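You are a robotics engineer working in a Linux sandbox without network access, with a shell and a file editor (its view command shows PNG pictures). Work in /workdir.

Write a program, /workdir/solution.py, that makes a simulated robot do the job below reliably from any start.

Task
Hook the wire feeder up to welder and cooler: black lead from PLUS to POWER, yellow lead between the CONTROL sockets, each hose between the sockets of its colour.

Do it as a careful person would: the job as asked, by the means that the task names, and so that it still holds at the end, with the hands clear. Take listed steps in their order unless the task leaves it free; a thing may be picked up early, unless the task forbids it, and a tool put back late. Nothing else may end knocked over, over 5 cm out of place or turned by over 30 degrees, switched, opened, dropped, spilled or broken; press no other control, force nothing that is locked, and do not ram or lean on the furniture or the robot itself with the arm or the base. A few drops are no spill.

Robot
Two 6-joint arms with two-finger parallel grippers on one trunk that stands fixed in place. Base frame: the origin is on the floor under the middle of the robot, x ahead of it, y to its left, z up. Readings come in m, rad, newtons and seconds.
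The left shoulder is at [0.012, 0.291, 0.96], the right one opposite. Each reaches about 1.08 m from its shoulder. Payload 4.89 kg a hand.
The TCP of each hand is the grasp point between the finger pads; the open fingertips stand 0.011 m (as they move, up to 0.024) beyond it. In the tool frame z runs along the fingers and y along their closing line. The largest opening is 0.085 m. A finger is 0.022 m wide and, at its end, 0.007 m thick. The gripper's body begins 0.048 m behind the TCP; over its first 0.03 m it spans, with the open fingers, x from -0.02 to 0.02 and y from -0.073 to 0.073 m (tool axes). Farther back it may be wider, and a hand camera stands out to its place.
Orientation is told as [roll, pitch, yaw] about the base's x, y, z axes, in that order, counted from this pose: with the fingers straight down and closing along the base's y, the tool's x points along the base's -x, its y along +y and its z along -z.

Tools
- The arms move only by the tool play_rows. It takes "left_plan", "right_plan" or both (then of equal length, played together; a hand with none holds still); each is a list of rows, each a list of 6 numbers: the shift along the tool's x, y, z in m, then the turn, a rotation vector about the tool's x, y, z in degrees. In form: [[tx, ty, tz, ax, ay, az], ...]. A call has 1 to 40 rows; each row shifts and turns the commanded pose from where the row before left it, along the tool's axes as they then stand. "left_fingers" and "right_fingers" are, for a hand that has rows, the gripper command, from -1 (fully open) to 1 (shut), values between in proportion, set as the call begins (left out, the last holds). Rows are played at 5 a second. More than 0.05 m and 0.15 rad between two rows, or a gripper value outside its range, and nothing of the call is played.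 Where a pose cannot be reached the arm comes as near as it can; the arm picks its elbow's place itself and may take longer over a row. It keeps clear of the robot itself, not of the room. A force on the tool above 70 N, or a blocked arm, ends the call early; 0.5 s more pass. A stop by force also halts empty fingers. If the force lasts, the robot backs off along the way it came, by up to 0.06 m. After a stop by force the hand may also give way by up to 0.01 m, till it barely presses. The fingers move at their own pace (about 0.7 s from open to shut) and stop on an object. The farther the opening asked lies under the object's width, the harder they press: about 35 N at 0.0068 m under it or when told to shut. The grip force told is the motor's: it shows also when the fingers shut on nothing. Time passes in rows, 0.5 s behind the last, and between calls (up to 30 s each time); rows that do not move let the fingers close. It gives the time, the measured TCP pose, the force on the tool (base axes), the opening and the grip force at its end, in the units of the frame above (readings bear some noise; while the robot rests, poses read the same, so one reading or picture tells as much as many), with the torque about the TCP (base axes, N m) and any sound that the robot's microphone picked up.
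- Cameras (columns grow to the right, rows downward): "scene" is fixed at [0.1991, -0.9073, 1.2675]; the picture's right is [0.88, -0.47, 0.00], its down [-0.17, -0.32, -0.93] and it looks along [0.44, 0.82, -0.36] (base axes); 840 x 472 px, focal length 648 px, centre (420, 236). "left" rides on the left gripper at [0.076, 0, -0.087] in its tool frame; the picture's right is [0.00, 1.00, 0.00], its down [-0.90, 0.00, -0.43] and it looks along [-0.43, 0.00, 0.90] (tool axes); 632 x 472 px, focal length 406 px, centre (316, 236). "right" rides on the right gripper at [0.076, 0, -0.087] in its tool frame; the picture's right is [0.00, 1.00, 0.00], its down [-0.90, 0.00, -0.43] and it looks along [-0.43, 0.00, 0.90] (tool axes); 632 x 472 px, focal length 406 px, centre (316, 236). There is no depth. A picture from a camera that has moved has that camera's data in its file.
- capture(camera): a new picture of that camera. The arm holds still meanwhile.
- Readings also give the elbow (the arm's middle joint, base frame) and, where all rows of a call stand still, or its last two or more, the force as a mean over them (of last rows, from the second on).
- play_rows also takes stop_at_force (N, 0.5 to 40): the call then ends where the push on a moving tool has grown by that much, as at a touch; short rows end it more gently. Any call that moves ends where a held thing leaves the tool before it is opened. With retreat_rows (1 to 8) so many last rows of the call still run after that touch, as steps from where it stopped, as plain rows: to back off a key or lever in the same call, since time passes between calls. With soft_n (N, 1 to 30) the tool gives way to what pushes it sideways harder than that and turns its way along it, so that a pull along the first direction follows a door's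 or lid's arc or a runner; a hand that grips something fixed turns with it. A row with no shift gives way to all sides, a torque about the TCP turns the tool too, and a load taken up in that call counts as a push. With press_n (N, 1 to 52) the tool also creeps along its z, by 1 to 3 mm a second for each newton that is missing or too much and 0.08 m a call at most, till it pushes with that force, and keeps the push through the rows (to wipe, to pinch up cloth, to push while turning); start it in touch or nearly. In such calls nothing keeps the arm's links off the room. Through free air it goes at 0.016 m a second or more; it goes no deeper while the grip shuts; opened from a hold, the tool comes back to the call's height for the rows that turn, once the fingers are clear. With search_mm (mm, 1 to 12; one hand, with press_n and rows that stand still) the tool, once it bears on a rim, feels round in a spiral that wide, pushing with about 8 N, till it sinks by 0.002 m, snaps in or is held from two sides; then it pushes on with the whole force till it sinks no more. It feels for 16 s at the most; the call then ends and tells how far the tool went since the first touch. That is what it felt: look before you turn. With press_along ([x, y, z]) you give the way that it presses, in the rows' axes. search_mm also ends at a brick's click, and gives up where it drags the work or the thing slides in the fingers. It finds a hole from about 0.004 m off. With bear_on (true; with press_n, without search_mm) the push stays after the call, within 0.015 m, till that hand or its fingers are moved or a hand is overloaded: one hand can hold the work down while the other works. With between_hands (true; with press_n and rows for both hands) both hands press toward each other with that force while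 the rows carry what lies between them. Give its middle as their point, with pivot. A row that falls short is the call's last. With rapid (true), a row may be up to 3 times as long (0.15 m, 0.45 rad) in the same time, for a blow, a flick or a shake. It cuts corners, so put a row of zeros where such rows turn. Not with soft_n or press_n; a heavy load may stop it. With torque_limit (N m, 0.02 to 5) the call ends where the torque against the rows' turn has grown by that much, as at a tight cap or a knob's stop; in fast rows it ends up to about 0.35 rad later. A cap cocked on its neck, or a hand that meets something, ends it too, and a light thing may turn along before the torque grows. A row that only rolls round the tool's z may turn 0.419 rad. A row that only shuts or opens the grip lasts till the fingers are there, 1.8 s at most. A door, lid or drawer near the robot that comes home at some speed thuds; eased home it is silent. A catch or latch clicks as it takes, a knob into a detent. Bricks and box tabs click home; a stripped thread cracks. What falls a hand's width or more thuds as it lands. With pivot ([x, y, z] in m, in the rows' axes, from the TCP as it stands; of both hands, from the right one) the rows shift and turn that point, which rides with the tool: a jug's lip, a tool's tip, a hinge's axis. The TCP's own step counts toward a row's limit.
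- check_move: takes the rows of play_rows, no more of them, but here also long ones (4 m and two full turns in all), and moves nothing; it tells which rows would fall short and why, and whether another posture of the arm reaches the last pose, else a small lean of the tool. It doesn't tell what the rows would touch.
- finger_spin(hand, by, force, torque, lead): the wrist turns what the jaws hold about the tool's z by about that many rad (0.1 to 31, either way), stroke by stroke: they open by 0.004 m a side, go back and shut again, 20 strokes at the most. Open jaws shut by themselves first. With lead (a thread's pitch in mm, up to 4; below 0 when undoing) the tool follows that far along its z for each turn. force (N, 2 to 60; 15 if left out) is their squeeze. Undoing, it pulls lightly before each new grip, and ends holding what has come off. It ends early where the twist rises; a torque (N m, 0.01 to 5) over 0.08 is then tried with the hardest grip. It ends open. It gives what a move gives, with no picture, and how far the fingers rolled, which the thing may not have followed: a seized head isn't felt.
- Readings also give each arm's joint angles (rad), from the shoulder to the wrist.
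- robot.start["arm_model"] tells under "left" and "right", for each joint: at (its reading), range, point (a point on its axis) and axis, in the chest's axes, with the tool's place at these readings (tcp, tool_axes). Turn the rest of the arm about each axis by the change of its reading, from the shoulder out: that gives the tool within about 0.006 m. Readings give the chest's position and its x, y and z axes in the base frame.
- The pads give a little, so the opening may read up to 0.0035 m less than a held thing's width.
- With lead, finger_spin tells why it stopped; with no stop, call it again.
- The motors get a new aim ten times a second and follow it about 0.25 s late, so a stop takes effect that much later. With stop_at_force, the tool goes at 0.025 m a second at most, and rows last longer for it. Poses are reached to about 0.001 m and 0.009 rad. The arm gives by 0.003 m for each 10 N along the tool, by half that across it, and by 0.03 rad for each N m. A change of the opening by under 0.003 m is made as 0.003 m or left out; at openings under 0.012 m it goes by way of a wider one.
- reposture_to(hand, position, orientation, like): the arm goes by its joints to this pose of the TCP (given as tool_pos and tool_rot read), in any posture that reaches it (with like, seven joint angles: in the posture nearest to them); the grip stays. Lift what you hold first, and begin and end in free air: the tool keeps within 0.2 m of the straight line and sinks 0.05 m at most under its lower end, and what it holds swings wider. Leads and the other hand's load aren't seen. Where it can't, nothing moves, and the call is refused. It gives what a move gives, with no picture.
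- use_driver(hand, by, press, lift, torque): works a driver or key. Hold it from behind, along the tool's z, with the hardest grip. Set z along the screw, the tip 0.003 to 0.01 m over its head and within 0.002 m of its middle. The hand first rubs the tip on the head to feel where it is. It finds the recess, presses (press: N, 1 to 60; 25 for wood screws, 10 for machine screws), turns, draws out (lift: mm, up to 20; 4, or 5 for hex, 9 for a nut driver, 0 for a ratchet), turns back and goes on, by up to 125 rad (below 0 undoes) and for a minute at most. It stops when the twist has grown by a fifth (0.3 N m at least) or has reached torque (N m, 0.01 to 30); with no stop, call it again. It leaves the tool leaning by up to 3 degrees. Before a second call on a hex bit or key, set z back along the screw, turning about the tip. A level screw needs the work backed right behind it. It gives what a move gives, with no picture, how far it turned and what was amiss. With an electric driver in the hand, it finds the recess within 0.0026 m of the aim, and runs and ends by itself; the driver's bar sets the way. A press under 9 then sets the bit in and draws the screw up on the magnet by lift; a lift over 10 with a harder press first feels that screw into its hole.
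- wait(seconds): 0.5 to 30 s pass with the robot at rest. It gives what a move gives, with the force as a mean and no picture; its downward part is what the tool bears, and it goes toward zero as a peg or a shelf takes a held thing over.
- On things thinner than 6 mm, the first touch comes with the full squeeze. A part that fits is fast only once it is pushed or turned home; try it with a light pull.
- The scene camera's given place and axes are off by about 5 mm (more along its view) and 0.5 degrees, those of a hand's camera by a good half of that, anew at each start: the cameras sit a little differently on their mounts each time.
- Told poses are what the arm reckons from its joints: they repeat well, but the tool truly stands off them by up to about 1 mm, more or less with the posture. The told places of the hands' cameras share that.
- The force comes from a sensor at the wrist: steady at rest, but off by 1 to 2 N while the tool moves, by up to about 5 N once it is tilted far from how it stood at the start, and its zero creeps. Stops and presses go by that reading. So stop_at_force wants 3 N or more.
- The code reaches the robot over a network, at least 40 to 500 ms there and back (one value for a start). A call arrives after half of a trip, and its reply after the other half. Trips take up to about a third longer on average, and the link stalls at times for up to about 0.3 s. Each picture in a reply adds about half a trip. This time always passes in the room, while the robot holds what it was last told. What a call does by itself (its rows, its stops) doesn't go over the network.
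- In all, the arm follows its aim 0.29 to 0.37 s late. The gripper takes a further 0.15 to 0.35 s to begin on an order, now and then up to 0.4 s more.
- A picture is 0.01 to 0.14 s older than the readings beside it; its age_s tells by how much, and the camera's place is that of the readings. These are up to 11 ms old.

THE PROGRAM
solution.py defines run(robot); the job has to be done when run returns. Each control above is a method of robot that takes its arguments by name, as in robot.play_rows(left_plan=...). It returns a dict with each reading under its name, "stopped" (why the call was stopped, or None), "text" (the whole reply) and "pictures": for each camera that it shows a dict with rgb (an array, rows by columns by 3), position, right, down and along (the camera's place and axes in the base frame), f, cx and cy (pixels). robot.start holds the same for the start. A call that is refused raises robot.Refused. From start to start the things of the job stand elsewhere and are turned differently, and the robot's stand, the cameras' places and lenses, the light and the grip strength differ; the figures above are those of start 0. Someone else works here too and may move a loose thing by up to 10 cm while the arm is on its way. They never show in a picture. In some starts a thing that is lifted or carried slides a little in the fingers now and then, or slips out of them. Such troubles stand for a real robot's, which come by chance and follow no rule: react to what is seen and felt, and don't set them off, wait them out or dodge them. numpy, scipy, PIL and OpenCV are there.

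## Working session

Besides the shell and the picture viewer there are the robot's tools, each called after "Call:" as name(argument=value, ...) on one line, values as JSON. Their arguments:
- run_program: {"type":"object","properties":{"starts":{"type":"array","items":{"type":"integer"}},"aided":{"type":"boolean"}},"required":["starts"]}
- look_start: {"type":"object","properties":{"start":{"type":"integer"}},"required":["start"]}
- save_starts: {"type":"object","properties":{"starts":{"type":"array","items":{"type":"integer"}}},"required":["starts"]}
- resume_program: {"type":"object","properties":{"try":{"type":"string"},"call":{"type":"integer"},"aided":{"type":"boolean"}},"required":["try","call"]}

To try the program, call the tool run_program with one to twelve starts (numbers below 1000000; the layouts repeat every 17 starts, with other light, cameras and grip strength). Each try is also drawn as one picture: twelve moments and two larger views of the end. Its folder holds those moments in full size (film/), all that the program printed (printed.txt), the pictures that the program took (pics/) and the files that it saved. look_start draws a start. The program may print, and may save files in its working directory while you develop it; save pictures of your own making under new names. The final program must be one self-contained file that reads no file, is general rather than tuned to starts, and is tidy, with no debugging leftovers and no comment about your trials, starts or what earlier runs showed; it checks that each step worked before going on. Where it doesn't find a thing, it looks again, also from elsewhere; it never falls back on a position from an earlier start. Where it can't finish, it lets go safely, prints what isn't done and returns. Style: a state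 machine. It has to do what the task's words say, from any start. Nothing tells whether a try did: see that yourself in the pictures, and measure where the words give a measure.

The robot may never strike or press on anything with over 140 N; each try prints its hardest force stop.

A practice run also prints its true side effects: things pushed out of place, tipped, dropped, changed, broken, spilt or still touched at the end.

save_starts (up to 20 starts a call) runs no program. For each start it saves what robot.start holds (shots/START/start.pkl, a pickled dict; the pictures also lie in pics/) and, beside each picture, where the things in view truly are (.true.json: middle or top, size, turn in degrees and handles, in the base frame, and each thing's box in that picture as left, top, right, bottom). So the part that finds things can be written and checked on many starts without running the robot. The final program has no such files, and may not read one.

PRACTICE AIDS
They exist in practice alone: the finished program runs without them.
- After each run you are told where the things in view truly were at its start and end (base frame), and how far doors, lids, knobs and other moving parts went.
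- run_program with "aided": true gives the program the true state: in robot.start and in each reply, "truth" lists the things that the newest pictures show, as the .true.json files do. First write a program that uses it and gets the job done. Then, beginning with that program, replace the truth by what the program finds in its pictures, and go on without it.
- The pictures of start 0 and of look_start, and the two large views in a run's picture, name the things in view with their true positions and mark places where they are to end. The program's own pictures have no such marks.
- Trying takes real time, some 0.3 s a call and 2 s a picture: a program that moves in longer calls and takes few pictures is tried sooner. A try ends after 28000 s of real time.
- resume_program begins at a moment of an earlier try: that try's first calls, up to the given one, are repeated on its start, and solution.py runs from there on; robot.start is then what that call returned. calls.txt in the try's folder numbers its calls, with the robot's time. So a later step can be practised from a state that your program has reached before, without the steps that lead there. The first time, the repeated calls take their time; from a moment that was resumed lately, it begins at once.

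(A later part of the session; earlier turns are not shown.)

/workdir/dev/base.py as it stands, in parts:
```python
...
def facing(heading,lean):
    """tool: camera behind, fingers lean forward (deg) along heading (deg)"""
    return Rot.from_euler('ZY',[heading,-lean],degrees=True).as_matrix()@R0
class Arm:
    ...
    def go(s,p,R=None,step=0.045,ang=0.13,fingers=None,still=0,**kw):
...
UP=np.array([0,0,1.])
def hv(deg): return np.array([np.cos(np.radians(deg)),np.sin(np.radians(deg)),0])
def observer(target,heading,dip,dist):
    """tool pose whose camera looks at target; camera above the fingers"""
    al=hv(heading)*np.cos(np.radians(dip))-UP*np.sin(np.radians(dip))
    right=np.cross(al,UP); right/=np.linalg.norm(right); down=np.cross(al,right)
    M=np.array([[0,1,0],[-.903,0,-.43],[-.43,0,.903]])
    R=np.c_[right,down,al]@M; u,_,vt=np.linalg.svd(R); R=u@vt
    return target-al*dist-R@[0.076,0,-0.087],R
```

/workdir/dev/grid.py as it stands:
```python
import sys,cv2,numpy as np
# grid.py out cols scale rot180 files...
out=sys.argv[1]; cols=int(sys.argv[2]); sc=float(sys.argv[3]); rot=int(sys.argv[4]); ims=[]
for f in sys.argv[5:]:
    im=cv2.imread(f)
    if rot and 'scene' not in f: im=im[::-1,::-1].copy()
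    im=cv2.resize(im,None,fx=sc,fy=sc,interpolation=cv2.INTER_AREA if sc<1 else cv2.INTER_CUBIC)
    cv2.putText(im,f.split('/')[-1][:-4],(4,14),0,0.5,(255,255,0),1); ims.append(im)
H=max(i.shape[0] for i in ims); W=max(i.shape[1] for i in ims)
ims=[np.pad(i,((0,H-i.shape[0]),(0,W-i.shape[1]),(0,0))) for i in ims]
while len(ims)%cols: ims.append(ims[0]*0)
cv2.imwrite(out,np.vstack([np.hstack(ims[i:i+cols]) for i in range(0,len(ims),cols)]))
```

```bash
cd /workdir; R=runs/003_start0; head -14 $R/printed.txt | cut -c1-170; grep "go left" $R/printed.txt | cut -c1-150; grep -E "^(PROBE|PUSH)" $R/printed.txt | cut -c1-130; ls $R/pics | grep png | tr '\n' ' '
```

```text
go left [0.35 0.42 1.15] err mm [-0.7 -0.3 -0.9] deg [-0.17 -0.11 -0.  ] F [-1.   0.3  0. ] open 0.0853 t 2.6 stop None []
go right [ 0.4788 -0.3898  1.122 ] err mm [0. 0. 0.] deg [0. 0. 0.] F [ 0.  -0.1  0.2] open 0.0645 t 4.7 stop None []
go right [ 0.4788 -0.3898  1.122 ] err mm [0. 0. 0.] deg [0. 0. 0.] F [-0.1  0.   0.3] open 0.0424 t 7.0 stop None []
go right [ 0.4788 -0.3898  1.122 ] err mm [0. 0. 0.] deg [0. 0. 0.] F [-0.2  0.   0. ] open 0.0305 t 9.5 stop None []
go right [ 0.4788 -0.3898  1.122 ] err mm [0.  0.1 0. ] deg [0. 0. 0.] F [-0.1  0.2  0.2] open 0.0173 t 11.6 stop None []
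===== black
go right [0.4705 0.0279 0.8872] err mm [-0.6  0.3  0.2] deg [-0.23  0.09  0.07] F [ 0.8 -0.3  0.5] open 0.0351 t 14.7 stop None []
go right [0.4705 0.0279 0.7872] err mm [0.1 1.  0.4] deg [-0.15  0.06  0.09] F [ 0.3 -0.6  0.8] open 0.0351 t 16.5 stop None []
go right [0.4705 0.0279 0.7672] err mm [0.1 0.7 0.1] deg [-0.15  0.06  0.09] F [ 0.4 -0.9  1. ] open 0.0351 t 18.5 stop None []
go right [0.4705 0.0279 0.7672] err mm [-0.   0.7  0.2] deg [-0.15  0.06  0.09] F [ 0.7 -0.5  1. ] open 0.0208 t 21.0 stop None []
34.8
go right [0.4705 0.0279 0.8272] err mm [-0.5 -0.1  0.6] deg [-0.15  0.06 -0.02] F [ 0.5 -0.8 -0.8] open 0.0208 t 23.0 stop None []
go right [ 0.5361 -0.0043  0.8242] err mm [0.2 0.  0.4] deg [ 0.23 -0.08  0.01] F [-0.2 -0.3  0.4] open 0.0208 t 25.0 stop None []
go right [0.5531 0.0127 0.8042] err mm [-0.1 -0.1  0.5] deg [ 0.07 -0.07 -0.02] F [-0.1 -0.8  0.6] open 0.0208 t 26.7 stop None []
go left [0.35 0.42 1.15] err mm [-0.7 -0.3 -0.9] deg [-0.17 -0.11 -0.  ] F [-1.   0.3  0. ] open 0.0853 t 2.6 stop None []
go left [0.3734 0.147  0.9136] err mm [-6.9 74.6 63.7] deg [ 30.07  -7.81 -29.97] F [-1.8 -0.1 -1.2] open 0.0853 t 31.3 stop None []
go left [0.46   0.097  0.8136] err mm [-93.5 124.6 163.8] deg [ 30.18  -7.85 -29.91] F [-1.8  0.  -1.4] open 0.0853 t 32.5 stop None []
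go left [0.3301 0.172  0.9136] err mm [27.6 56.4 74.4] deg [ 30.18  -7.85 -29.91] F [-1.8  0.1 -1.4] open 0.0853 t 138.6 stop None []
go left [0.5415 0.0118 0.9141] err mm [-181.3  211.1   72.6] deg [ 30.01  -8.32 -28.15] F [-1.5 -1.4 -1.3] open 0.0853 t 155.9 stop None []
go left [ 0.6265 -0.0409  0.8141] err mm [-260.9  261.3  164. ] deg [ 30.    -8.35 -28.26] F [-1.9 -0.5 -2. ] open 0.0853 t 157.0 stop None []
go left [0.499  0.0381 0.9141] err mm [-139.3  186.5   70.9] deg [ 30.01  -8.32 -28.15] F [-1.5 -0.6 -1.9] open 0.0853 t 270.4 stop None []
go left [ 0.5797 -0.0293  0.9141] err mm [-219.4  251.4   71.1] deg [ 30.    -8.35 -28.26] F [-2.  -0.7 -1.7] open 0.0853 t 288.0 stop None []
go left [ 0.6647 -0.082   0.8141] err mm [-299.7  301.9  163.9] deg [ 29.95  -8.33 -28.27] F [-1.6 -0.5 -1.1] open 0.0853 t 289.1 stop None []
go left [ 0.5372 -0.003   0.9141] err mm [-177.1  226.9   69.9] deg [ 30.02  -8.3  -28.21] F [-1.9 -0.7 -1. ] open 0.0853 t 408.2 stop None []
PROBE black 0.006 0 depth -2.3 side 6.3 up 0.3 F [-1.3 -0.3  0.2] stopped in row 4 (right hand): the force on the tool changed by 
PROBE black 0.003 0 depth -2.4 side 3.0 up 0.1 F [-1.9 -0.2  0.3] stopped in row 4 (right hand): the force on the tool changed by 
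PROBE black 0.002 0 depth -2.4 side 1.8 up -0.2 F [-1.6 -0.4  0.2] stopped in row 5 (right hand): the force on the tool changed by
PROBE black 0.001 0 depth -2.6 side 1.1 up 0.2 F [-0.4  0.1  0.9] stopped in row 5 (right hand): the force on the tool changed by 
PROBE black 0 0 depth -2.4 side 0.3 up -0.2 F [-1.1 -0.3 -0.2] stopped in row 5 (right hand): the force on the tool changed by as 
PROBE black -0.001 0 depth -2.4 side -1.3 up 0.5 F [-0.8 -0.6  0.4] stopped in row 5 (right hand): the force on the tool changed b
PROBE black -0.002 0 depth -0.2 side -2.6 up -1.2 F [-1.5 -1.2 -1.8] stopped in row 7 (right hand): the force on the tool changed 
PROBE black -0.003 0 depth -2.4 side -2.0 up 0.8 F [-1.1 -0.4  0. ] stopped in row 6 (right hand): the force on the tool changed b
PROBE black 0 0.003 depth -2.4 side -0.6 up 3.0 F [-1.3 -0.4  0.4] stopped in row 5 (right hand): the force on the tool changed by
PROBE black 0 0.002 depth -2.6 side 0.5 up 2.6 F [-1.1 -0.9  0.5] stopped in row 5 (right hand): the force on the tool changed by 
PROBE black 0 0.001 depth -2.5 side -0.1 up 0.9 F [-0.7 -0.4 -0.2] stopped in row 5 (right hand): the force on the tool changed by
PROBE black 0 -0.001 depth -2.5 side -0.3 up -1.7 F [-1.7 -0.6  0.2] stopped in row 5 (right hand): the force on the tool changed 
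PROBE black 0 -0.002 depth -2.4 side -0.0 up -1.8 F [-0.4 -0.5  0.3] stopped in row 5 (right hand): the force on the tool changed 
PROBE black 0 -0.003 depth -2.3 side 0.2 up -2.7 F [-1.2  0.1  0.3] stopped in row 5 (right hand): the force on the tool changed b
PUSH black -2 depth -2.5 side 0.4 up 0.1 F [-1.4 -0.6  0.1] None []
PUSH black -1 depth -2.5 side 0.2 up 0.1 F [-4.9  0.5  0.9] None []
PUSH black 0 depth -2.4 side 0.3 up 0.2 F [-8.3  0.4  1.7] None []
PUSH black 1 depth -2.4 side 0.3 up 0.3 F [-11.5  -0.1   1.7] None []
PUSH black 2 depth -2.3 side 0.4 up 0.4 F [-14.6  -1.    2.2] None []
PUSH black 3 depth -2.2 side 0.2 up 0.4 F [-18.5   0.4   3.3] None []
PUSH black 4 depth -2.3 side 0.3 up 0.5 F [-21.7   0.1   3.5] None []
PUSH black 5 depth -2.3 side 0.3 up 0.5 F [-24.5  -0.8   3.9] None []
PUSH black 6 depth -2.2 side 0.2 up 0.5 F [-28.8   0.7   4.9] None []
PUSH black 7 depth -2.1 side 0.2 up 0.4 F [-31.5   0.1   4.8] None []
PUSH black 8 depth -1.9 side 0.2 up 0.4 F [-34.4  -0.6   5.8] None []
PUSH black 9 depth -1.6 side 0.2 up 0.2 F [-37.1   0.6   6.1] None []
PUSH black 10 depth -0.9 side -0.1 up -1.1 F [-37.5   0.4   5.4] None []
PUSH black 11 depth -0.9 side -0.1 up -1.2 F [-37.5  -0.    5.4] None []
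PUSH black 12 depth 0.1 side -0.0 up -1.5 F [-39.2  -0.1   3.9] None []
PUSH black 13 depth 0.8 side 0.1 up -2.0 F [-40.   -0.1   3.1] None []
PUSH black 14 depth 1.6 side 0.3 up -2.4 F [-41.   -0.    1.6] None []
PUSH black 15 depth 3.0 side 0.2 up -3.0 F [-41.2  -0.4   0.6] None []
PUSH black 16 depth 3.3 side 0.1 up -3.0 F [-41.2  -0.1   0.5] None []
PUSH black 17 depth 4.3 side 0.1 up -3.2 F [-41.6  -0.1  -0.1] None []
PUSH black 18 depth 5.4 side 0.1 up -3.3 F [-41.9  -0.3   0.1] None []
PUSH black 19 depth 6.4 side 0.1 up -3.6 F [-41.3  -0.3  -0.3] None []
PUSH black 20 depth 8.6 side 0.1 up -3.6 F [-38.3  -0.9  -0.8] None []
PUSH black 21 depth 8.7 side 0.1 up -3.6 F [-41.8  -0.5   0.1] None []
PUSH black 22 depth 11.5 side 0.2 up -3.6 F [-36.3  -0.6  -1.3] None []
PUSH black 23 depth 12.4 side 0.1 up -3.6 F [-36.1   0.8  -1.5] None []
PUSH black 24 depth 13.6 side 0.1 up -3.5 F [-36.3   0.4  -1.2] None []
PUSH black 25 depth 15.0 side 0.1 up -3.6 F [-34.5   1.   -1.9] None []
PROBE yellow 0.006 0 depth 0.2 side 6.1 up 0.4 F [-1.3 -0.3  0.6] stopped in row 6 (right hand): the force on the tool changed by 
PROBE yellow 0.003 0 depth 0.0 side 3.0 up 0.8 F [-0.4 -0.1  0.7] stopped in row 7 (right hand): the force on the tool changed by 
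PROBE yellow 0.002 0 depth 0.0 side 2.1 up -0.3 F [-0.6 -0.5  0.4] stopped in row 7 (right hand): the force on the tool changed by
PROBE yellow 0.001 0 depth 0.3 side 1.1 up -0.5 F [-0.8 -0.3  0.1] stopped in row 7 (right hand): the force on the tool changed by
PROBE yellow 0 0 depth 0.2 side -0.1 up 0.2 F [-1.  -0.7  0. ] stopped in row 8 (right hand): the force on the tool changed by as 
PROBE yellow -0.001 0 depth 0.1 side -0.8 up 0.3 F [-1.  -0.2  0.4] stopped in row 7 (right hand): the force on the tool changed b
PROBE yellow -0.002 0 depth 2.1 side -2.8 up -0.0 F [ 0.3 -1.4 -0.5] stopped in row 8 (right hand): the force on the tool changed 
PROBE yellow -0.003 0 depth 2.5 side -2.8 up -0.4 F [ 0.2 -1.1 -0.2] stopped in row 9 (right hand): the force on the tool changed 
PROBE yellow 0 0.003 depth 0.2 side 0.6 up 4.1 F [-0.4 -0.1  0.4] stopped in row 8 (right hand): the force on the tool changed by 
PROBE yellow 0 0.002 depth 0.2 side -0.3 up 1.7 F [-0.6 -0.5  1.2] stopped in row 7 (right hand): the force on the tool changed by
PROBE yellow 0 0.001 depth 0.1 side 0.2 up 1.0 F [-1.2 -0.7 -0.2] stopped in row 7 (right hand): the force on the tool changed by 
PROBE yellow 0 -0.001 depth 0.2 side -0.2 up -0.9 F [-0.6 -0.3  0.6] stopped in row 7 (right hand): the force on the tool changed 
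PROBE yellow 0 -0.002 depth 0.3 side -0.3 up -1.5 F [-1.4 -0.6  0.3] stopped in row 7 (right hand): the force on the tool changed 
PROBE yellow 0 -0.003 depth 0.0 side 0.4 up -3.1 F [-1.  -1.1  0.3] stopped in row 7 (right hand): the force on the tool changed b
PUSH yellow -2 depth -1.6 side -0.9 up 0.3 F [-0.3 -0.4  0.7] None []
PUSH yellow -1 depth -0.7 side -0.4 up 0.3 F [-1.1 -0.2  0.6] None []
PUSH yellow 0 depth 0.2 side 0.1 up 0.2 F [-1.  -0.4  0.7] None []
PUSH yellow 1 depth 0.3 side -0.3 up 0.2 F [-4.5  0.5  1.5] None []
PUSH yellow 2 depth 0.3 side -0.3 up 0.3 F [-7.3  0.1  0.4] None []
PUSH yellow 3 depth 0.3 side -0.3 up 0.3 F [-11.2  -0.3   2.2] None []
PUSH yellow 4 depth 0.4 side -0.3 up 0.5 F [-13.6  -0.6   0.7] None []
PUSH yellow 5 depth 0.5 side -0.3 up 0.5 F [-19.    1.    2.9] None []
PUSH yellow 6 depth 0.5 side -0.5 up 0.4 F [-22.2   0.7   3.3] None []
PUSH yellow 7 depth 0.6 side -0.5 up 0.5 F [-24.9   0.1   3.9] None []
PUSH yellow 8 depth 0.7 side -0.5 up 0.6 F [-28.5   1.2   4.7] None []
PUSH yellow 9 depth 0.8 side -0.6 up 0.6 F [-31.2   0.9   4.5] None []
PUSH yellow 10 depth 1.0 side -0.5 up 0.6 F [-33.9   0.3   5.2] None []
PUSH yellow 11 depth 1.0 side -0.5 up 0.6 F [-34.    0.3   4.8] None []
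PUSH yellow 12 depth 1.5 side -0.4 up 0.3 F [-37.6   1.9   5.5] None []
PUSH yellow 13 depth 2.6 side -0.5 up 0.1 F [-38.5   0.9   3.8] None []
PUSH yellow 14 depth 3.9 side -0.4 up -0.3 F [-35.7   1.1   2.4] None []
PUSH yellow 15 depth 5.1 side -0.5 up -0.3 F [-35.9   1.7   3. ] None []
PUSH yellow 16 depth 5.5 side -0.5 up -0.5 F [-37.1   2.2   2.9] None []
PUSH yellow 17 depth 6.1 side -0.3 up -0.5 F [-38.2   1.1   1.5] None []
PUSH yellow 18 depth 6.2 side -0.2 up -0.5 F [-40.2   1.3   1.9] None []
PUSH yellow 19 depth 7.6 side -0.5 up -1.0 F [-40.    1.2   2.1] None []
PUSH yellow 20 depth 8.3 side -0.4 up -1.2 F [-41.    0.3   2.2] None []
PUSH yellow 21 depth 16.9 side -2.9 up -2.7 F [-15.8  -5.6  -4. ] None []
PUSH yellow 22 depth 17.0 side -2.9 up -2.6 F [-18.9  -5.4  -4.2] None []
PUSH yellow 23 depth 17.0 side -2.9 up -2.6 F [-22.4  -5.4  -3.8] None []
PUSH yellow 24 depth 17.2 side -2.8 up -2.5 F [-24.9  -6.4  -3.8] None []
PUSH yellow 25 depth 17.3 side -2.8 up -2.4 F [-28.7  -4.7  -2.6] None []
PROBE blue 0.006 0 depth 1.2 side 5.7 up 1.4 F [-0.8 -0.5  0.1] stopped in row 7 (right hand): the force on the tool changed by as
PROBE blue 0.003 0 depth 1.4 side 3.1 up -0.0 F [-1.6 -0.1  0.9] stopped in row 8 (right hand): the force on the tool changed by a
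PROBE blue 0.002 0 depth 1.4 side 2.1 up -0.1 F [-0.8 -0.7  0.5] stopped in row 8 (right hand): the force on the tool changed by a
PROBE blue 0.001 0 depth 1.1 side 1.3 up -0.1 F [-1.1 -0.1  0.9] stopped in row 9 (right hand): the force on the tool changed by a
PROBE blue 0 0 depth 1.3 side 0.2 up 0.1 F [-0.3 -0.5  0.2] stopped in row 8 (right hand): the force on the tool changed by as muc
PROBE blue -0.001 0 depth 3.1 side -2.1 up -0.1 F [-0.7 -0.6 -0.1] stopped in row 9 (right hand): the force on the tool changed by
PROBE blue -0.002 0 depth 2.9 side -1.9 up 0.5 F [-0.9 -1.7 -1.3] stopped in row 9 (right hand): the force on the tool changed by 
PROBE blue -0.003 0 depth 4.0 side -2.7 up 0.2 F [-1.3 -1.   0. ] stopped in row 9 (right hand): the force on the tool changed by 
PROBE blue 0 0.003 depth 1.2 side 0.5 up 3.3 F [-0.7  0.1  0.1] stopped in row 8 (right hand): the force on the tool changed by as
PROBE blue 0 0.002 depth 1.4 side 0.0 up 2.2 F [-0.8 -0.3  0. ] stopped in row 9 (right hand): the force on the tool changed by as
PROBE blue 0 0.001 depth 1.4 side 0.2 up 1.2 F [-0.4 -0.7  0.4] stopped in row 8 (right hand): the force on the tool changed by as
PROBE blue 0 -0.001 depth 1.2 side 0.1 up -1.5 F [-0.8 -0.8  0.8] stopped in row 8 (right hand): the force on the tool changed by 
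PROBE blue 0 -0.002 depth 1.3 side -0.4 up -1.8 F [-0.8 -0.4  0.7] stopped in row 9 (right hand): the force on the tool changed by
PROBE blue 0 -0.003 depth 1.4 side 0.6 up -2.4 F [-0.6 -0.2  0.4] stopped in row 8 (right hand): the force on the tool changed by 
PUSH blue -2 depth -1.6 side -0.6 up -0.3 F [ 0.3 -0.1  0.4] None []
PUSH blue -1 depth -1.0 side -0.5 up -0.1 F [-0.3 -0.   0.6] None []
PUSH blue 0 depth 0.2 side -0.2 up -0.2 F [ 0.  -0.6  0.5] None []
PUSH blue 1 depth 1.2 side 0.1 up -0.4 F [-0.1 -0.4  0.8] None []
PUSH blue 2 depth 1.5 side -0.3 up -0.4 F [-3.7  0.2  1.1] None []
PUSH blue 3 depth 1.3 side -0.2 up -0.3 F [-7.6  1.5  1.5] None []
PUSH blue 4 depth 1.3 side -0.2 up -0.2 F [-10.6   0.9   1.7] None []
PUSH blue 5 depth 1.5 side -0.2 up -0.2 F [-13.2   0.7   1.9] None []
PUSH blue 6 depth 1.6 side -0.5 up -0.3 F [-16.8   1.5   2.6] None []
PUSH blue 7 depth 1.6 side -0.5 up -0.2 F [-20.3   1.8   2.8] None []
PUSH blue 8 depth 1.8 side -0.5 up -0.2 F [-22.5   1.1   2.9] None []
PUSH blue 9 depth 1.8 side -0.4 up -0.3 F [-22.5   1.1   2.8] None []
PUSH blue 10 depth 2.4 side -0.7 up -0.4 F [-26.6   2.6   4. ] None []
PUSH blue 11 depth 2.8 side -0.7 up -0.4 F [-28.6   1.6   2.3] None []
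PUSH blue 12 depth 3.6 side -0.6 up -0.9 F [-29.6   0.9   2.4] None []
PUSH blue 13 depth 4.2 side -0.6 up -1.4 F [-30.1   0.8   2.2] None []
PUSH blue 14 depth 4.7 side -0.6 up -1.3 F [-31.    0.2   1.1] None []
PUSH blue 15 depth 7.2 side -0.8 up -2.0 F [-28.4   0.1   0.3] None []
PUSH blue 16 depth 14.4 side -2.6 up 0.8 F [-9.1 -4.9  0.5] None []
PUSH blue 17 depth 14.8 side -2.5 up 0.9 F [-9.8 -4.6  1.4] None []
PUSH blue 18 depth 15.6 side -2.4 up 1.1 F [-12.4  -5.3   1.6] None []
PUSH blue 19 depth 15.6 side -2.4 up 1.0 F [-14.3  -4.9   3.5] None []
PUSH blue 20 depth 16.2 side -2.5 up 1.1 F [-16.3  -3.9   2.1] None []
PUSH blue 21 depth 16.3 side -2.4 up 1.0 F [-20.4  -4.2   2.8] None []
PUSH blue 22 depth 16.3 side -2.5 up 1.0 F [-20.4  -4.6   3.1] None []
PUSH blue 23 depth 16.4 side -2.4 up 1.0 F [-23.2  -4.5   3.1] None []
PUSH blue 24 depth 16.7 side -2.5 up 1.0 F [-27.5  -3.1   3.6] None []
PUSH blue 25 depth 17.0 side -2.6 up 1.1 F [-30.2  -3.2   3.7] None []
000_left.png 000_right.png 000_scene.png 009_right.png 011_right.png 015_right.png 017_right.png 021_right.png 025_left.png 079_right.png 080_left.png 115_right.png 116_left.png 121_right.png 122_left.png 125_right.png 128_right.png 130_right.png 133_right.png 136_right.png 139_right.png 142_left.png 192_right.png 194_left.png 226_right.png 227_left.png 231_right.png 232_left.png 235_right.png 238_right.png 240_right.png 243_right.png 245_right.png 248_right.png 252_left.png 300_right.png 301_left.png 332_right.png 333_left.png 337_right.png 338_left.png 341_right.png 
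```

View /workdir/runs/003_start0/film.png

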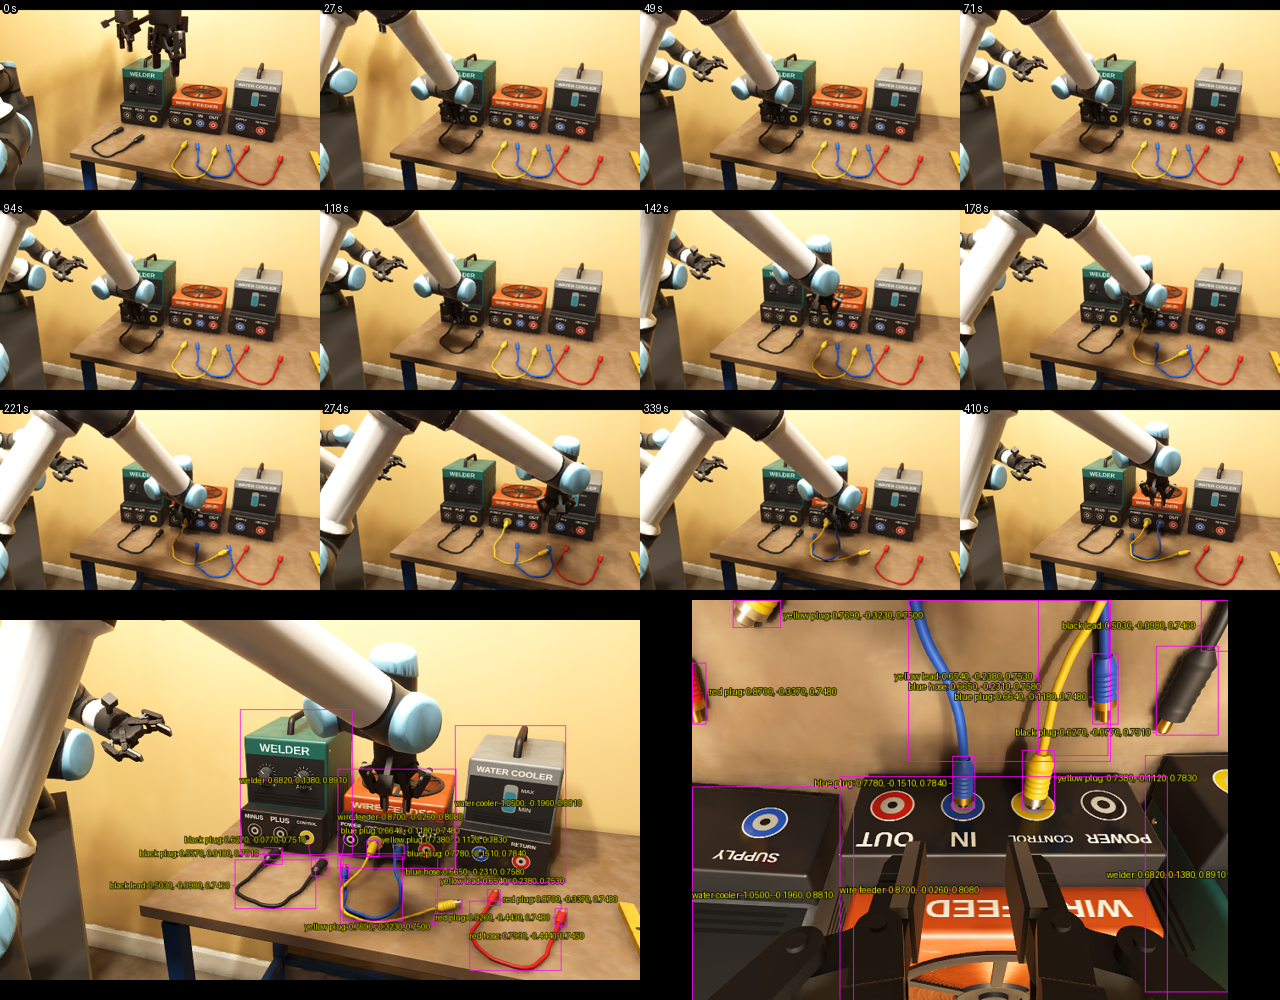

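```bash
cd /workdir; P=runs/003_start0/pics; python3 dev/grid.py view/a.png 3 1 1 $P/{015,021,115,133,139,226,243,248,332}_right.png
```

```text
(no output)
```

View /workdir/view/a.png

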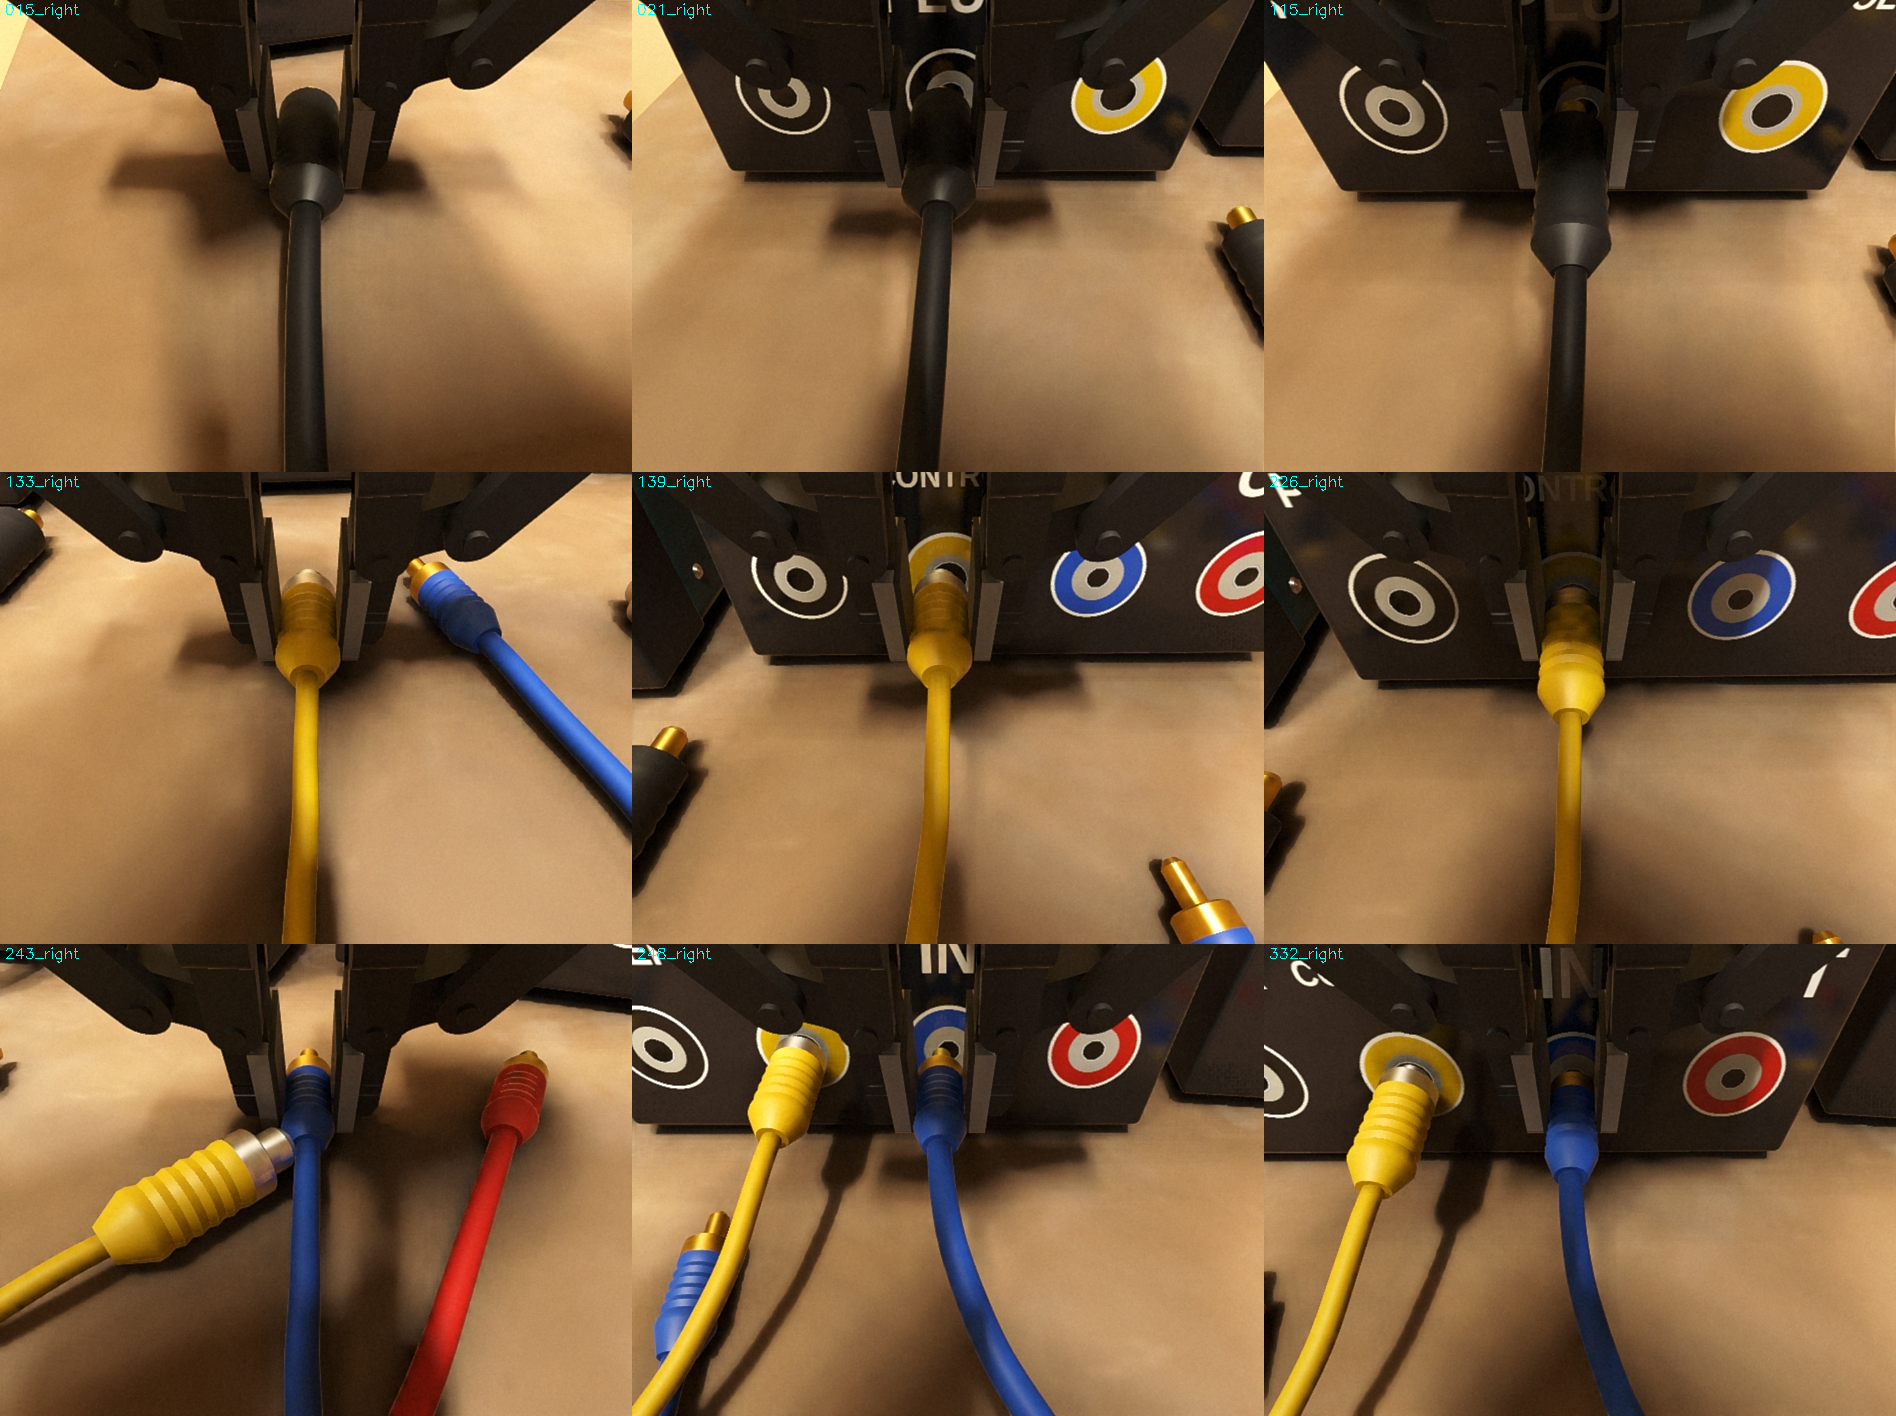

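```bash
cd /workdir; python3 - <<'E'
s=open('dev/base.py').read()
s=s[:s.index('def observer')]+'''def observer(target,heading,dip,dist):
    R=facing(heading,90-25.4-dip)
    al=hv(heading)*np.cos(np.radians(dip))-UP*np.sin(np.radians(dip))
    return target-al*dist-R@[0.076,0,-0.087],R
KNOWN=('stopped','text','clock','truth','pictures','chest',"left",'right')
def extra(rep): return {k:v for k,v in rep.items() if not k.startswith(KNOWN)}
'''
open('dev/base.py','w').write(s)
E
cat dev/base.py > solution.py; cat >> solution.py <<'E'
def run(robot):
    A=Arm(robot,'right'); L=Arm(robot,'left'); out=[]
    def snap(tag,cam='right'):
        rep=robot.capture(camera=cam); out.append((tag,rep)); return rep
    L.go([0.35,0.35,1.15])
    LEAN=18
    jobs=[('black',[0.479,0.032,0.7505],-64,0.036,0.064,0.021,[0.5866,0.0462,0.7875],45,-0.0025,-0.0005),
          ('yellow',[0.668,-0.206,0.7495],-51,0.030,0.052,0.019,[0.7515,-0.0957,0.788],43.2,-0.0027,-0.0003),
          ('red',[0.87,-0.337,0.748],-61,0.033,0.052,0.016,[0.8279,-0.1777,0.788],43.2,-0.0025,0)]
    for nm,c,yaw,g,ln,dia,S,hd,oy,oz in jobs:
        print('=====',nm)
        c=np.array(c); S=np.array(S); ax=hv(yaw+90); G=c+ax*(ln/2-g); R=facing(yaw+90,LEAN)
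        tip=0.74+0.011*np.sin(np.radians(LEAN))+0.001
        d=0.024-(G[2]-tip)/np.cos(np.radians(LEAN))
        T=G-R[:,2]*d
        A.go(T+0.12*UP,R,fingers=1-2*(dia+0.014)/0.085)
        A.go(T+0.02*UP); snap(nm+'_low')
        A.go(T,stop_at_force=6)
        if nm=='black':
            p,Rl=observer(G,-50,20,0.26); L.go(p+0.1*UP,Rl); L.go(p); snap('open_side','left')
        A.go(T,fingers=1,still=4); snap(nm+'_gripped')
        if nm=='black': snap('shut_side','left'); L.go(p+0.1*UP)
        A.go(T+0.06*UP,step=0.02)
        n=hv(hd); R=facing(hd,LEAN); side=np.cross(UP,n)
        at=lambda depth,dy=0,dz=0: S+n*(depth-g)-R[:,2]*d+side*(dy+oy)+UP*(dz+oz)
        A.go(at(-0.03,0,0.02),R,step=0.02); A.go(at(-0.008),step=0.01); snap(nm+'_front')
        p,Rl=observer(S-0.02*n,hd-85,25,0.25)
        L.go(p+0.1*UP,Rl); L.go(p); snap(nm+'_side','left')
        def tell(tag,rep):
            e=A.p-at(0)
            print('PUSH',nm,tag,'depth %.1f side %.1f up %.1f'%(e@n*1e3,e@side*1e3,e[2]*1e3),'F',np.round([A.F@n,A.F@side,A.F[2]],1),rep['stopped'],extra(rep))
        for k in np.arange(-3,26,1.5):
            rep=A.go(at(k*0.001),still=2); tell(k,rep)
            if abs(A.F@n)>26: break
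        snap(nm+'_in'); snap(nm+'_side_in','left')
        k0=k
        for k in np.arange(k0,k0-13,-1.5):
            rep=A.go(at(k*0.001),still=2); tell(k,rep)
            if A.F@n>14: break
        for k in np.arange(k,k0+.1,3):
            rep=A.go(at(k*0.001),still=2); tell(k,rep)
        rep=A.go(A.p-0.0005*n,still=2); tell('ease',rep)
        A.go(A.cp,fingers=1-2*(dia+0.014)/0.085,still=3)
        A.go(A.cp-R[:,2]*0.06); snap(nm+'_done'); snap(nm+'_side_done','left')
        L.go(p+0.1*UP-0.1*hv(hd-85))
        A.go(A.cp+0.06*UP-0.05*n); snap(nm+'_done2')
    pickle.dump(out,open('log.pkl','wb'))
E
```

```text
(no output)
```

Call:
run_program(starts=[0], aided=true)

```text
start 0: the program ran to its end; ended at 205 s after 151 calls; force stops 2, the hardest at 190 N; side effects: set welder is still touched; picture: runs/004_start0/film.png
truly, at the start (base frame, m): black lead middle [0.404, -0.072, 0.746]; black plug middle [0.479, 0.032, 0.75], turned -64.0 degrees; black plug middle [0.532, -0.076, 0.75], turned -64.0 degrees; yellow lead middle [0.618, -0.322, 0.744]; yellow plug middle [0.668, -0.206, 0.749], turned -51.0 degrees; yellow plug middle [0.742, -0.301, 0.749], turned -50.0 degrees; blue hose middle [0.698, -0.359, 0.747]; blue plug middle [0.712, -0.232, 0.748], turned -34.0 degrees; blue plug middle [0.811, -0.299, 0.748], turned -34.0 degrees; red hose middle [0.799, -0.444, 0.745]; red plug middle [0.87, -0.337, 0.748], turned -61.0 degrees; red plug middle [0.926, -0.443, 0.748], turned -62.0 degrees; welder middle [0.682, 0.138, 0.891], turned -45.0 degrees; wire feeder middle [0.87, -0.026, 0.808], turned -47.0 degrees
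truly, at the end (base frame, m): black lead middle [0.521, -0.093, 0.76]; black plug middle [0.567, 0.031, 0.79], turned -47.0 degrees; black plug middle [0.65, -0.078, 0.751], turned -54.0 degrees; yellow lead middle [0.645, -0.257, 0.744]; yellow plug middle [0.731, -0.135, 0.75], turned -59.0 degrees; yellow plug middle [0.764, -0.32, 0.75], turned -83.0 degrees; blue hose middle [0.696, -0.356, 0.746]; blue plug middle [0.713, -0.23, 0.748], turned -37.0 degrees; blue plug middle [0.811, -0.299, 0.748], turned -35.0 degrees; red hose middle [0.753, -0.338, 0.748]; red plug middle [0.827, -0.218, 0.748], turned -60.0 degrees; red plug middle [0.887, -0.392, 0.748], turned -86.0 degrees; welder middle [0.674, 0.141, 0.896], turned -46.0 degrees; wire feeder middle [0.87, -0.027, 0.808], turned -46.0 degrees; water cooler middle [1.05, -0.196, 0.881], turned -53.0 degrees; yellow clamp bar middle [1.007, -0.533, 0.746], turned 45.0 degrees
 t 186.4 stop None []
PUSH red 0.0 depth -0.3 side -0.3 up 0.9 F [-0.4  0.3  0.9] None {'stops so far': '3, the hardest at 190 N'}
go right [ 0.7999 -0.2074  0.8072] err mm [-0.4 -0.4  0.9] deg [-0.09 -0.07 -0.15] F [-0.2  0.1  0.6] open 0.0159 t 187.9 stop None []
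PUSH red -1.5 depth -2.1 side -0.0 up 0.9 F [-0.1  0.2  0.6] None {'the left forearm leant on something, up to 4 N': '', 'stops so far': '3, the hardest at 190 N'}
go right [ 0.7999 -0.2074  0.8072] err mm [-0.4 -0.4  0.8] deg [-0.09 -0.07 -0.15] F [ 0.2 -0.3  0.4] open 0.0159 t 189.4 stop None []
PUSH red -1.5 depth -2.1 side -0.0 up 0.8 F [-0.1 -0.4  0.4] None {'stops so far': '3, the hardest at 190 N'}
go right [ 0.8021 -0.2054  0.8072] err mm [-0.7 -0.4  0.5] deg [-0.16  0.02 -0.15] F [-0.8 -1.5  0.1] open 0.0159 t 190.9 stop None []
PUSH red 1.5 depth 0.7 side 0.2 up 0.5 F [-1.6 -0.5  0.1] None {'stops so far': '3, the hardest at 190 N'}
go right [ 0.8043 -0.2033  0.8072] err mm [-2.7 -2.5  0.7] deg [-0.36  0.22 -0.09] F [-8.3 -6.8  1.7] open 0.0159 t 192.4 stop None []
PUSH red 4.5 depth 0.8 side 0.0 up 0.7 F [-10.7   0.7   1.7] None {'stops so far': '3, the hardest at 190 N'}
go right [ 0.8065 -0.2013  0.8072] err mm [-4.8 -4.4  1. ] deg [-0.48  0.67 -0.08] F [-16.7 -12.5   3.1] open 0.0159 t 193.9 stop None []
PUSH red 7.5 depth 1.0 side 0.0 up 1.0 F [-20.7   2.3   3.1] None {'stops so far': '3, the hardest at 190 N'}
go right [ 0.8087 -0.1992  0.8072] err mm [-6.3 -6.3  0.4] deg [-0.83  1.04 -0.08] F [-22.8 -17.    3. ] open 0.0159 t 195.4 stop None []
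PUSH red 10.5 depth 1.6 side -0.3 up 0.4 F [-28.3   3.2   3. ] None {'stops so far': '3, the hardest at 190 N'}
go right [ 0.802  -0.2058  0.8076] err mm [-0.2  0.1  0.9] deg [-0.05 -0.03 -0.13] F [ 0.1 -0.2  0.6] open 0.0159 t 196.9 stop None []
PUSH red ease depth 1.1 side -0.0 up 1.3 F [-0.1 -0.2  0.6] None {'the left forearm leant on something, up to 5 N': '', 'stops so far': '3, the hardest at 190 N'}
go right [ 0.802  -0.2058  0.8076] err mm [-0.3  0.1  0.9] deg [-0.05 -0.03 -0.13] F [ 0.  -0.1  0.9] open 0.0305 t 199.0 stop None []
go right [ 0.7885 -0.2185  0.8647] err mm [-0.7 -0.4  0.5] deg [-0.13 -0.11 -0.17] F [ 0.5 -0.1  1. ] open 0.0305 t 200.3 stop None []
go left [ 0.6549 -0.0497  0.9751] err mm [ 4.3 -9.5  4.6] deg [ 1.67 -0.18 -3.66] F [ 18.8 -27.    8.3] open 0.0832 t 202.4 stop None []
go right [ 0.7521 -0.2528  0.9247] err mm [-0.1  0.4  0.9] deg [-0.05 -0.03 -0.13] F [-0.1  0.1  0.8] open 0.0305 t 204.7 stop None []
```

```bash
cd /workdir; R=runs/004_start0; grep "go left" $R/printed.txt | cut -c1-210; grep -E "^PUSH" $R/printed.txt | sed "s/'stops so far[^}]*//" | cut -c1-150 | head -64; ls $R/pics | grep png | tr '\n' ' '; python3 dev/grid.py view/a.png 3 1 1 $(ls $R/pics/*_left.png | tail -n +2 | head -9)
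```

```text
go left [0.35 0.35 1.15] err mm [-0.1 -0.6  0.2] deg [-0.17 -0.17 -0.  ] F [-0.9  0.1 -0.3] open 0.0853 t 2.4 stop None []
go left [0.3924 0.1292 0.9308] err mm [ 0.2 -0.2  0.5] deg [ 0.33  0.27 -0.02] F [-0.2 -0.8 -0.3] open 0.0853 t 11.7 stop None []
go left [0.3924 0.1292 0.8308] err mm [-1.  -0.4  0.2] deg [ 0.15  0.13 -0.13] F [-0.6  0.2 -1.1] open 0.0853 t 13.2 stop None []
go left [0.3924 0.1292 0.9308] err mm [-0.7  0.1 -0. ] deg [ 0.1   0.19 -0.1 ] F [-0.8 -0.1 -0.6] open 0.0853 t 18.1 stop None []
go left [0.4862 0.1044 0.9746] err mm [-0.1 -0.3 -0.1] deg [0.05 0.2  0.05] F [-0.7 -0.2 -1.6] open 0.0853 t 24.8 stop None []
go left [0.4862 0.1044 0.8746] err mm [-0.   0.1 -0.1] deg [0.01 0.01 0.18] F [-0.5 -0.4 -0.8] open 0.0853 t 26.3 stop None []
go left [0.4096 0.1687 0.9746] err mm [-0.5 -0.2 -0.5] deg [-0.14 -0.02  0.22] F [ 0.2 -0.6 -1. ] open 0.0853 t 79.4 stop None []
go left [ 0.653  -0.0344  0.9751] err mm [-88.2  69.5  24.7] deg [ 4.6  -5.65  7.76] F [-2.6  2.4 -2.1] open 0.0853 t 97.1 stop stopped in row 8 (left hand): the force on the tool passed its limit at 190 N (the
go left [ 0.653  -0.0344  0.8751] err mm [-49.9  32.4  89.2] deg [ 2.45 -2.45  0.83] F [-8.1 -7.1 -4.2] open 0.084 t 98.5 stop stopped in row 4 (left hand): the force on the tool passed its limit at 88 N (the r
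go left [0.5785 0.0323 0.9751] err mm [1.2 2.6 3.5] deg [-0.79  0.03 -0.76] F [-1.5 -3.2  0.3] open 0.0856 t 139.4 stop None []
go left [ 0.7294 -0.1164  0.9751] err mm [0.3 3.9 6.2] deg [-0.29  0.27 -0.13] F [-0.7 -0.4 -0.8] open 0.0853 t 157.1 stop None []
go left [ 0.7294 -0.1164  0.8751] err mm [ 0.5  2.4 77.5] deg [-0.52  0.01 -0.24] F [-1.1 -1.2 -1.5] open 0.0853 t 158.4 stop stopped in row 3 (left hand): the arm was blocked; the commanded pose is now the mea
go left [ 0.6549 -0.0497  0.9751] err mm [ 4.3 -9.5  4.6] deg [ 1.67 -0.18 -3.66] F [ 18.8 -27.    8.3] open 0.0832 t 202.4 stop None []
PUSH black -3.0 depth -2.9 side 0.7 up 0.1 F [-0.8 -0.4 -0.3] None {}
PUSH black -1.5 depth -1.6 side -0.1 up 0.8 F [-0.9 -0.4 -0.1] None {}
PUSH black 0.0 depth -0.8 side 0.0 up -0.2 F [-2.8 -1.6 -0.9] None {}
PUSH black 1.5 depth -0.3 side -0.0 up -0.4 F [-5.9 -2.5  0.1] None {}
PUSH black 3.0 depth 1.2 side -0.5 up -0.2 F [-6.4 -2.3 -0.5] None {}
PUSH black 4.5 depth 1.8 side -0.5 up -0.2 F [-8.8 -2.8  0.2] None {}
PUSH black 6.0 depth 4.1 side -0.3 up -0.4 F [-5.2 -2.2 -0.3] None {}
PUSH black 7.5 depth 4.7 side -0.3 up -0.4 F [-6.9 -3.   0.1] None {}
PUSH black 9.0 depth 5.4 side -0.5 up -0.2 F [-10.7  -3.2   0.6] None {}
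PUSH black 10.5 depth 6.1 side -0.7 up -0.2 F [-15.1  -2.1   2.6] None {}
PUSH black 12.0 depth 6.8 side -0.6 up -0.1 F [-19.   -2.    3.6] None {}
PUSH black 13.5 depth 7.1 side -0.6 up -0.3 F [-20.7  -2.1   3.7] None {}
PUSH black 15.0 depth 11.3 side -0.8 up -0.4 F [-14.6  -2.1   1.5] None {'heard': 'snap'}
PUSH black 16.5 depth 11.3 side -0.8 up -0.4 F [-18.2  -1.4   2.7] None {}
PUSH black 18.0 depth 11.3 side -0.8 up -0.4 F [-21.5  -2.3   3.1] None {}
PUSH black 19.5 depth 11.5 side -0.8 up -0.4 F [-27.2  -4.    4. ] None {}
PUSH black 19.5 depth 11.5 side -0.7 up -0.4 F [-26.9  -3.9   4.6] None {}
PUSH black 18.0 depth 11.5 side -0.8 up -0.5 F [-24.   -3.6   3.6] None {}
PUSH black 16.5 depth 11.5 side -0.8 up -0.5 F [-17.8  -2.    2.6] None {}
PUSH black 15.0 depth 11.5 side -0.8 up -0.6 F [-13.3  -3.5  -0.1] None {}
PUSH black 13.5 depth 11.5 side -0.8 up -0.6 F [-6.7 -2.1 -1.2] None {}
PUSH black 12.0 depth 11.5 side -0.8 up -0.7 F [-2.8 -3.7 -2.1] None {}
PUSH black 10.5 depth 11.3 side -0.8 up -0.8 F [ 3.2 -2.6 -3. ] None {}
PUSH black 9.0 depth 11.2 side -0.8 up -0.9 F [ 6.1 -1.7 -3.2] None {}
PUSH black 7.5 depth 11.2 side -0.8 up -0.9 F [10.3 -2.8 -4.5] None {}
PUSH black 7.5 depth 11.1 side -0.7 up -0.9 F [10.  -2.8 -4.1] None {}
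PUSH black 10.5 depth 11.2 side -0.8 up -0.8 F [ 3.  -2.3 -2.6] None {}
PUSH black 13.5 depth 11.3 side -0.8 up -0.6 F [-6.9 -2.1 -1. ] None {}
PUSH black 16.5 depth 11.5 side -0.8 up -0.4 F [-16.9  -2.6   0.7] None {}
PUSH black 19.5 depth 11.7 side -0.8 up -0.4 F [-27.   -2.1   2.3] None {}
PUSH black ease depth 11.6 side -0.8 up -0.8 F [-1.2 -1.2 -0.7] None {}
PUSH yellow -3.0 depth -3.2 side 0.5 up 0.6 F [-0.8 -0.2  0.9] None {}
PUSH yellow -1.5 depth -2.3 side -0.3 up 0.8 F [-1.   0.1  0.6] None {}
PUSH yellow 0.0 depth -1.5 side 0.4 up 0.5 F [-3.3 -0.7  0.8] None {}
PUSH yellow 1.5 depth -1.4 side 0.3 up 0.6 F [-6.4  0.3  1.9] None {}
PUSH yellow 3.0 depth -1.4 side 0.3 up 0.7 F [-13.9   1.3   3.2] None {}
PUSH yellow 4.5 depth -1.3 side 0.3 up 0.8 F [-17.    0.9   3.3] None {}
PUSH yellow 6.0 depth -1.3 side 0.3 up 0.8 F [-20.7   0.1   3.3] None {}
PUSH yellow 7.5 depth -0.8 side -0.1 up 0.6 F [-27.5   0.7   3.9] None {}
PUSH yellow 7.5 depth -0.7 side -0.1 up 0.4 F [-27.2   1.1   3.3] None {}
PUSH yellow 6.0 depth -0.7 side -0.1 up 0.2 F [-20.9   0.3   2.9] None {}
PUSH yellow 4.5 depth -0.8 side -0.1 up 0.1 F [-17.4   0.9   3. ] None {}
PUSH yellow 3.0 depth -1.1 side 0.4 up -0.0 F [-12.8  -0.9   2.1] None {}
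PUSH yellow 1.5 depth -1.1 side 0.3 up -0.1 F [-6.  -0.3 -0.6] None {}
PUSH yellow 0.0 depth -1.2 side 0.2 up 0.1 F [-3.7  0.4  0.1] None {}
PUSH yellow -1.5 depth -1.4 side 0.1 up 1.0 F [-0.7 -0.6  0.6] None {}
PUSH yellow -3.0 depth -3.7 side 0.4 up 0.9 F [ 0.1 -0.5  0.5] None {}
PUSH yellow -4.5 depth -4.9 side 0.0 up 1.3 F [-0.1 -0.1  0.4] None {}
PUSH yellow -4.5 depth -4.9 side 0.0 up 1.2 F [-0.3 -0.3  0.7] None {}
PUSH yellow -1.5 depth -1.7 side 0.1 up 1.2 F [-0.1 -0.   0.7] None {}
PUSH yellow 1.5 depth -0.9 side -0.0 up 1.0 F [-6.8 -0.6  1. ] None {}
PUSH yellow 4.5 depth -0.8 side -0.1 up 1.2 F [-17.6   1.1   2.8] None {}
PUSH yellow 7.5 depth -0.6 side -0.1 up 1.4 F [-26.9  -0.3   3.9] None {}
PUSH yellow ease depth -1.1 side -0.2 up 2.5 F [-0.5  0.2  0.4] None {}
PUSH red -3.0 depth -3.8 side 0.4 up 0.8 F [-0.4 -0.6  1.1] None {'the left forearm leant on something, up to 12 N': '', }
PUSH red -1.5 depth -2.5 side -0.2 up 0.8 F [-0.6  0.3  0.9] None {}
PUSH red 0.0 depth -0.5 side -0.2 up 1.0 F [-1.9  0.4  0.6] None {}
PUSH red 1.5 depth -0.5 side -0.2 up 1.0 F [-3.9 -0.5  0.4] None {'the left forearm leant on something, up to 5 N': '', }
PUSH red 3.0 depth -0.4 side -0.4 up 1.2 F [-11.    1.1   2.1] None {}
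PUSH red 4.5 depth -0.3 side -0.4 up 0.7 F [-14.1   0.6   2.1] None {}
PUSH red 6.0 depth -0.1 side -0.6 up 0.6 F [-20.7   2.1   2.6] None {}
PUSH red 7.5 depth 0.0 side -0.7 up 0.3 F [-23.5   2.    3. ] None {}
PUSH red 9.0 depth 0.6 side -0.5 up -0.4 F [-25.5   1.6   2.1] None {}
PUSH red 10.5 depth 1.3 side -0.5 up -0.9 F [-28.2   2.7   1.6] None {}
000_left.png 000_right.png 000_scene.png 005_right.png 010_left.png 012_right.png 013_left.png 019_right.png 023_left.png 044_right.png 045_left.png 068_right.png 069_left.png 072_right.png 076_right.png 080_right.png 085_right.png 089_left.png 100_right.png 101_left.png 122_right.png 123_left.png 127_right.png 130_right.png 134_right.png 138_right.png 142_left.png 154_right.png 155_left.png 176_right.png 177_left.png 180_right.png 
```

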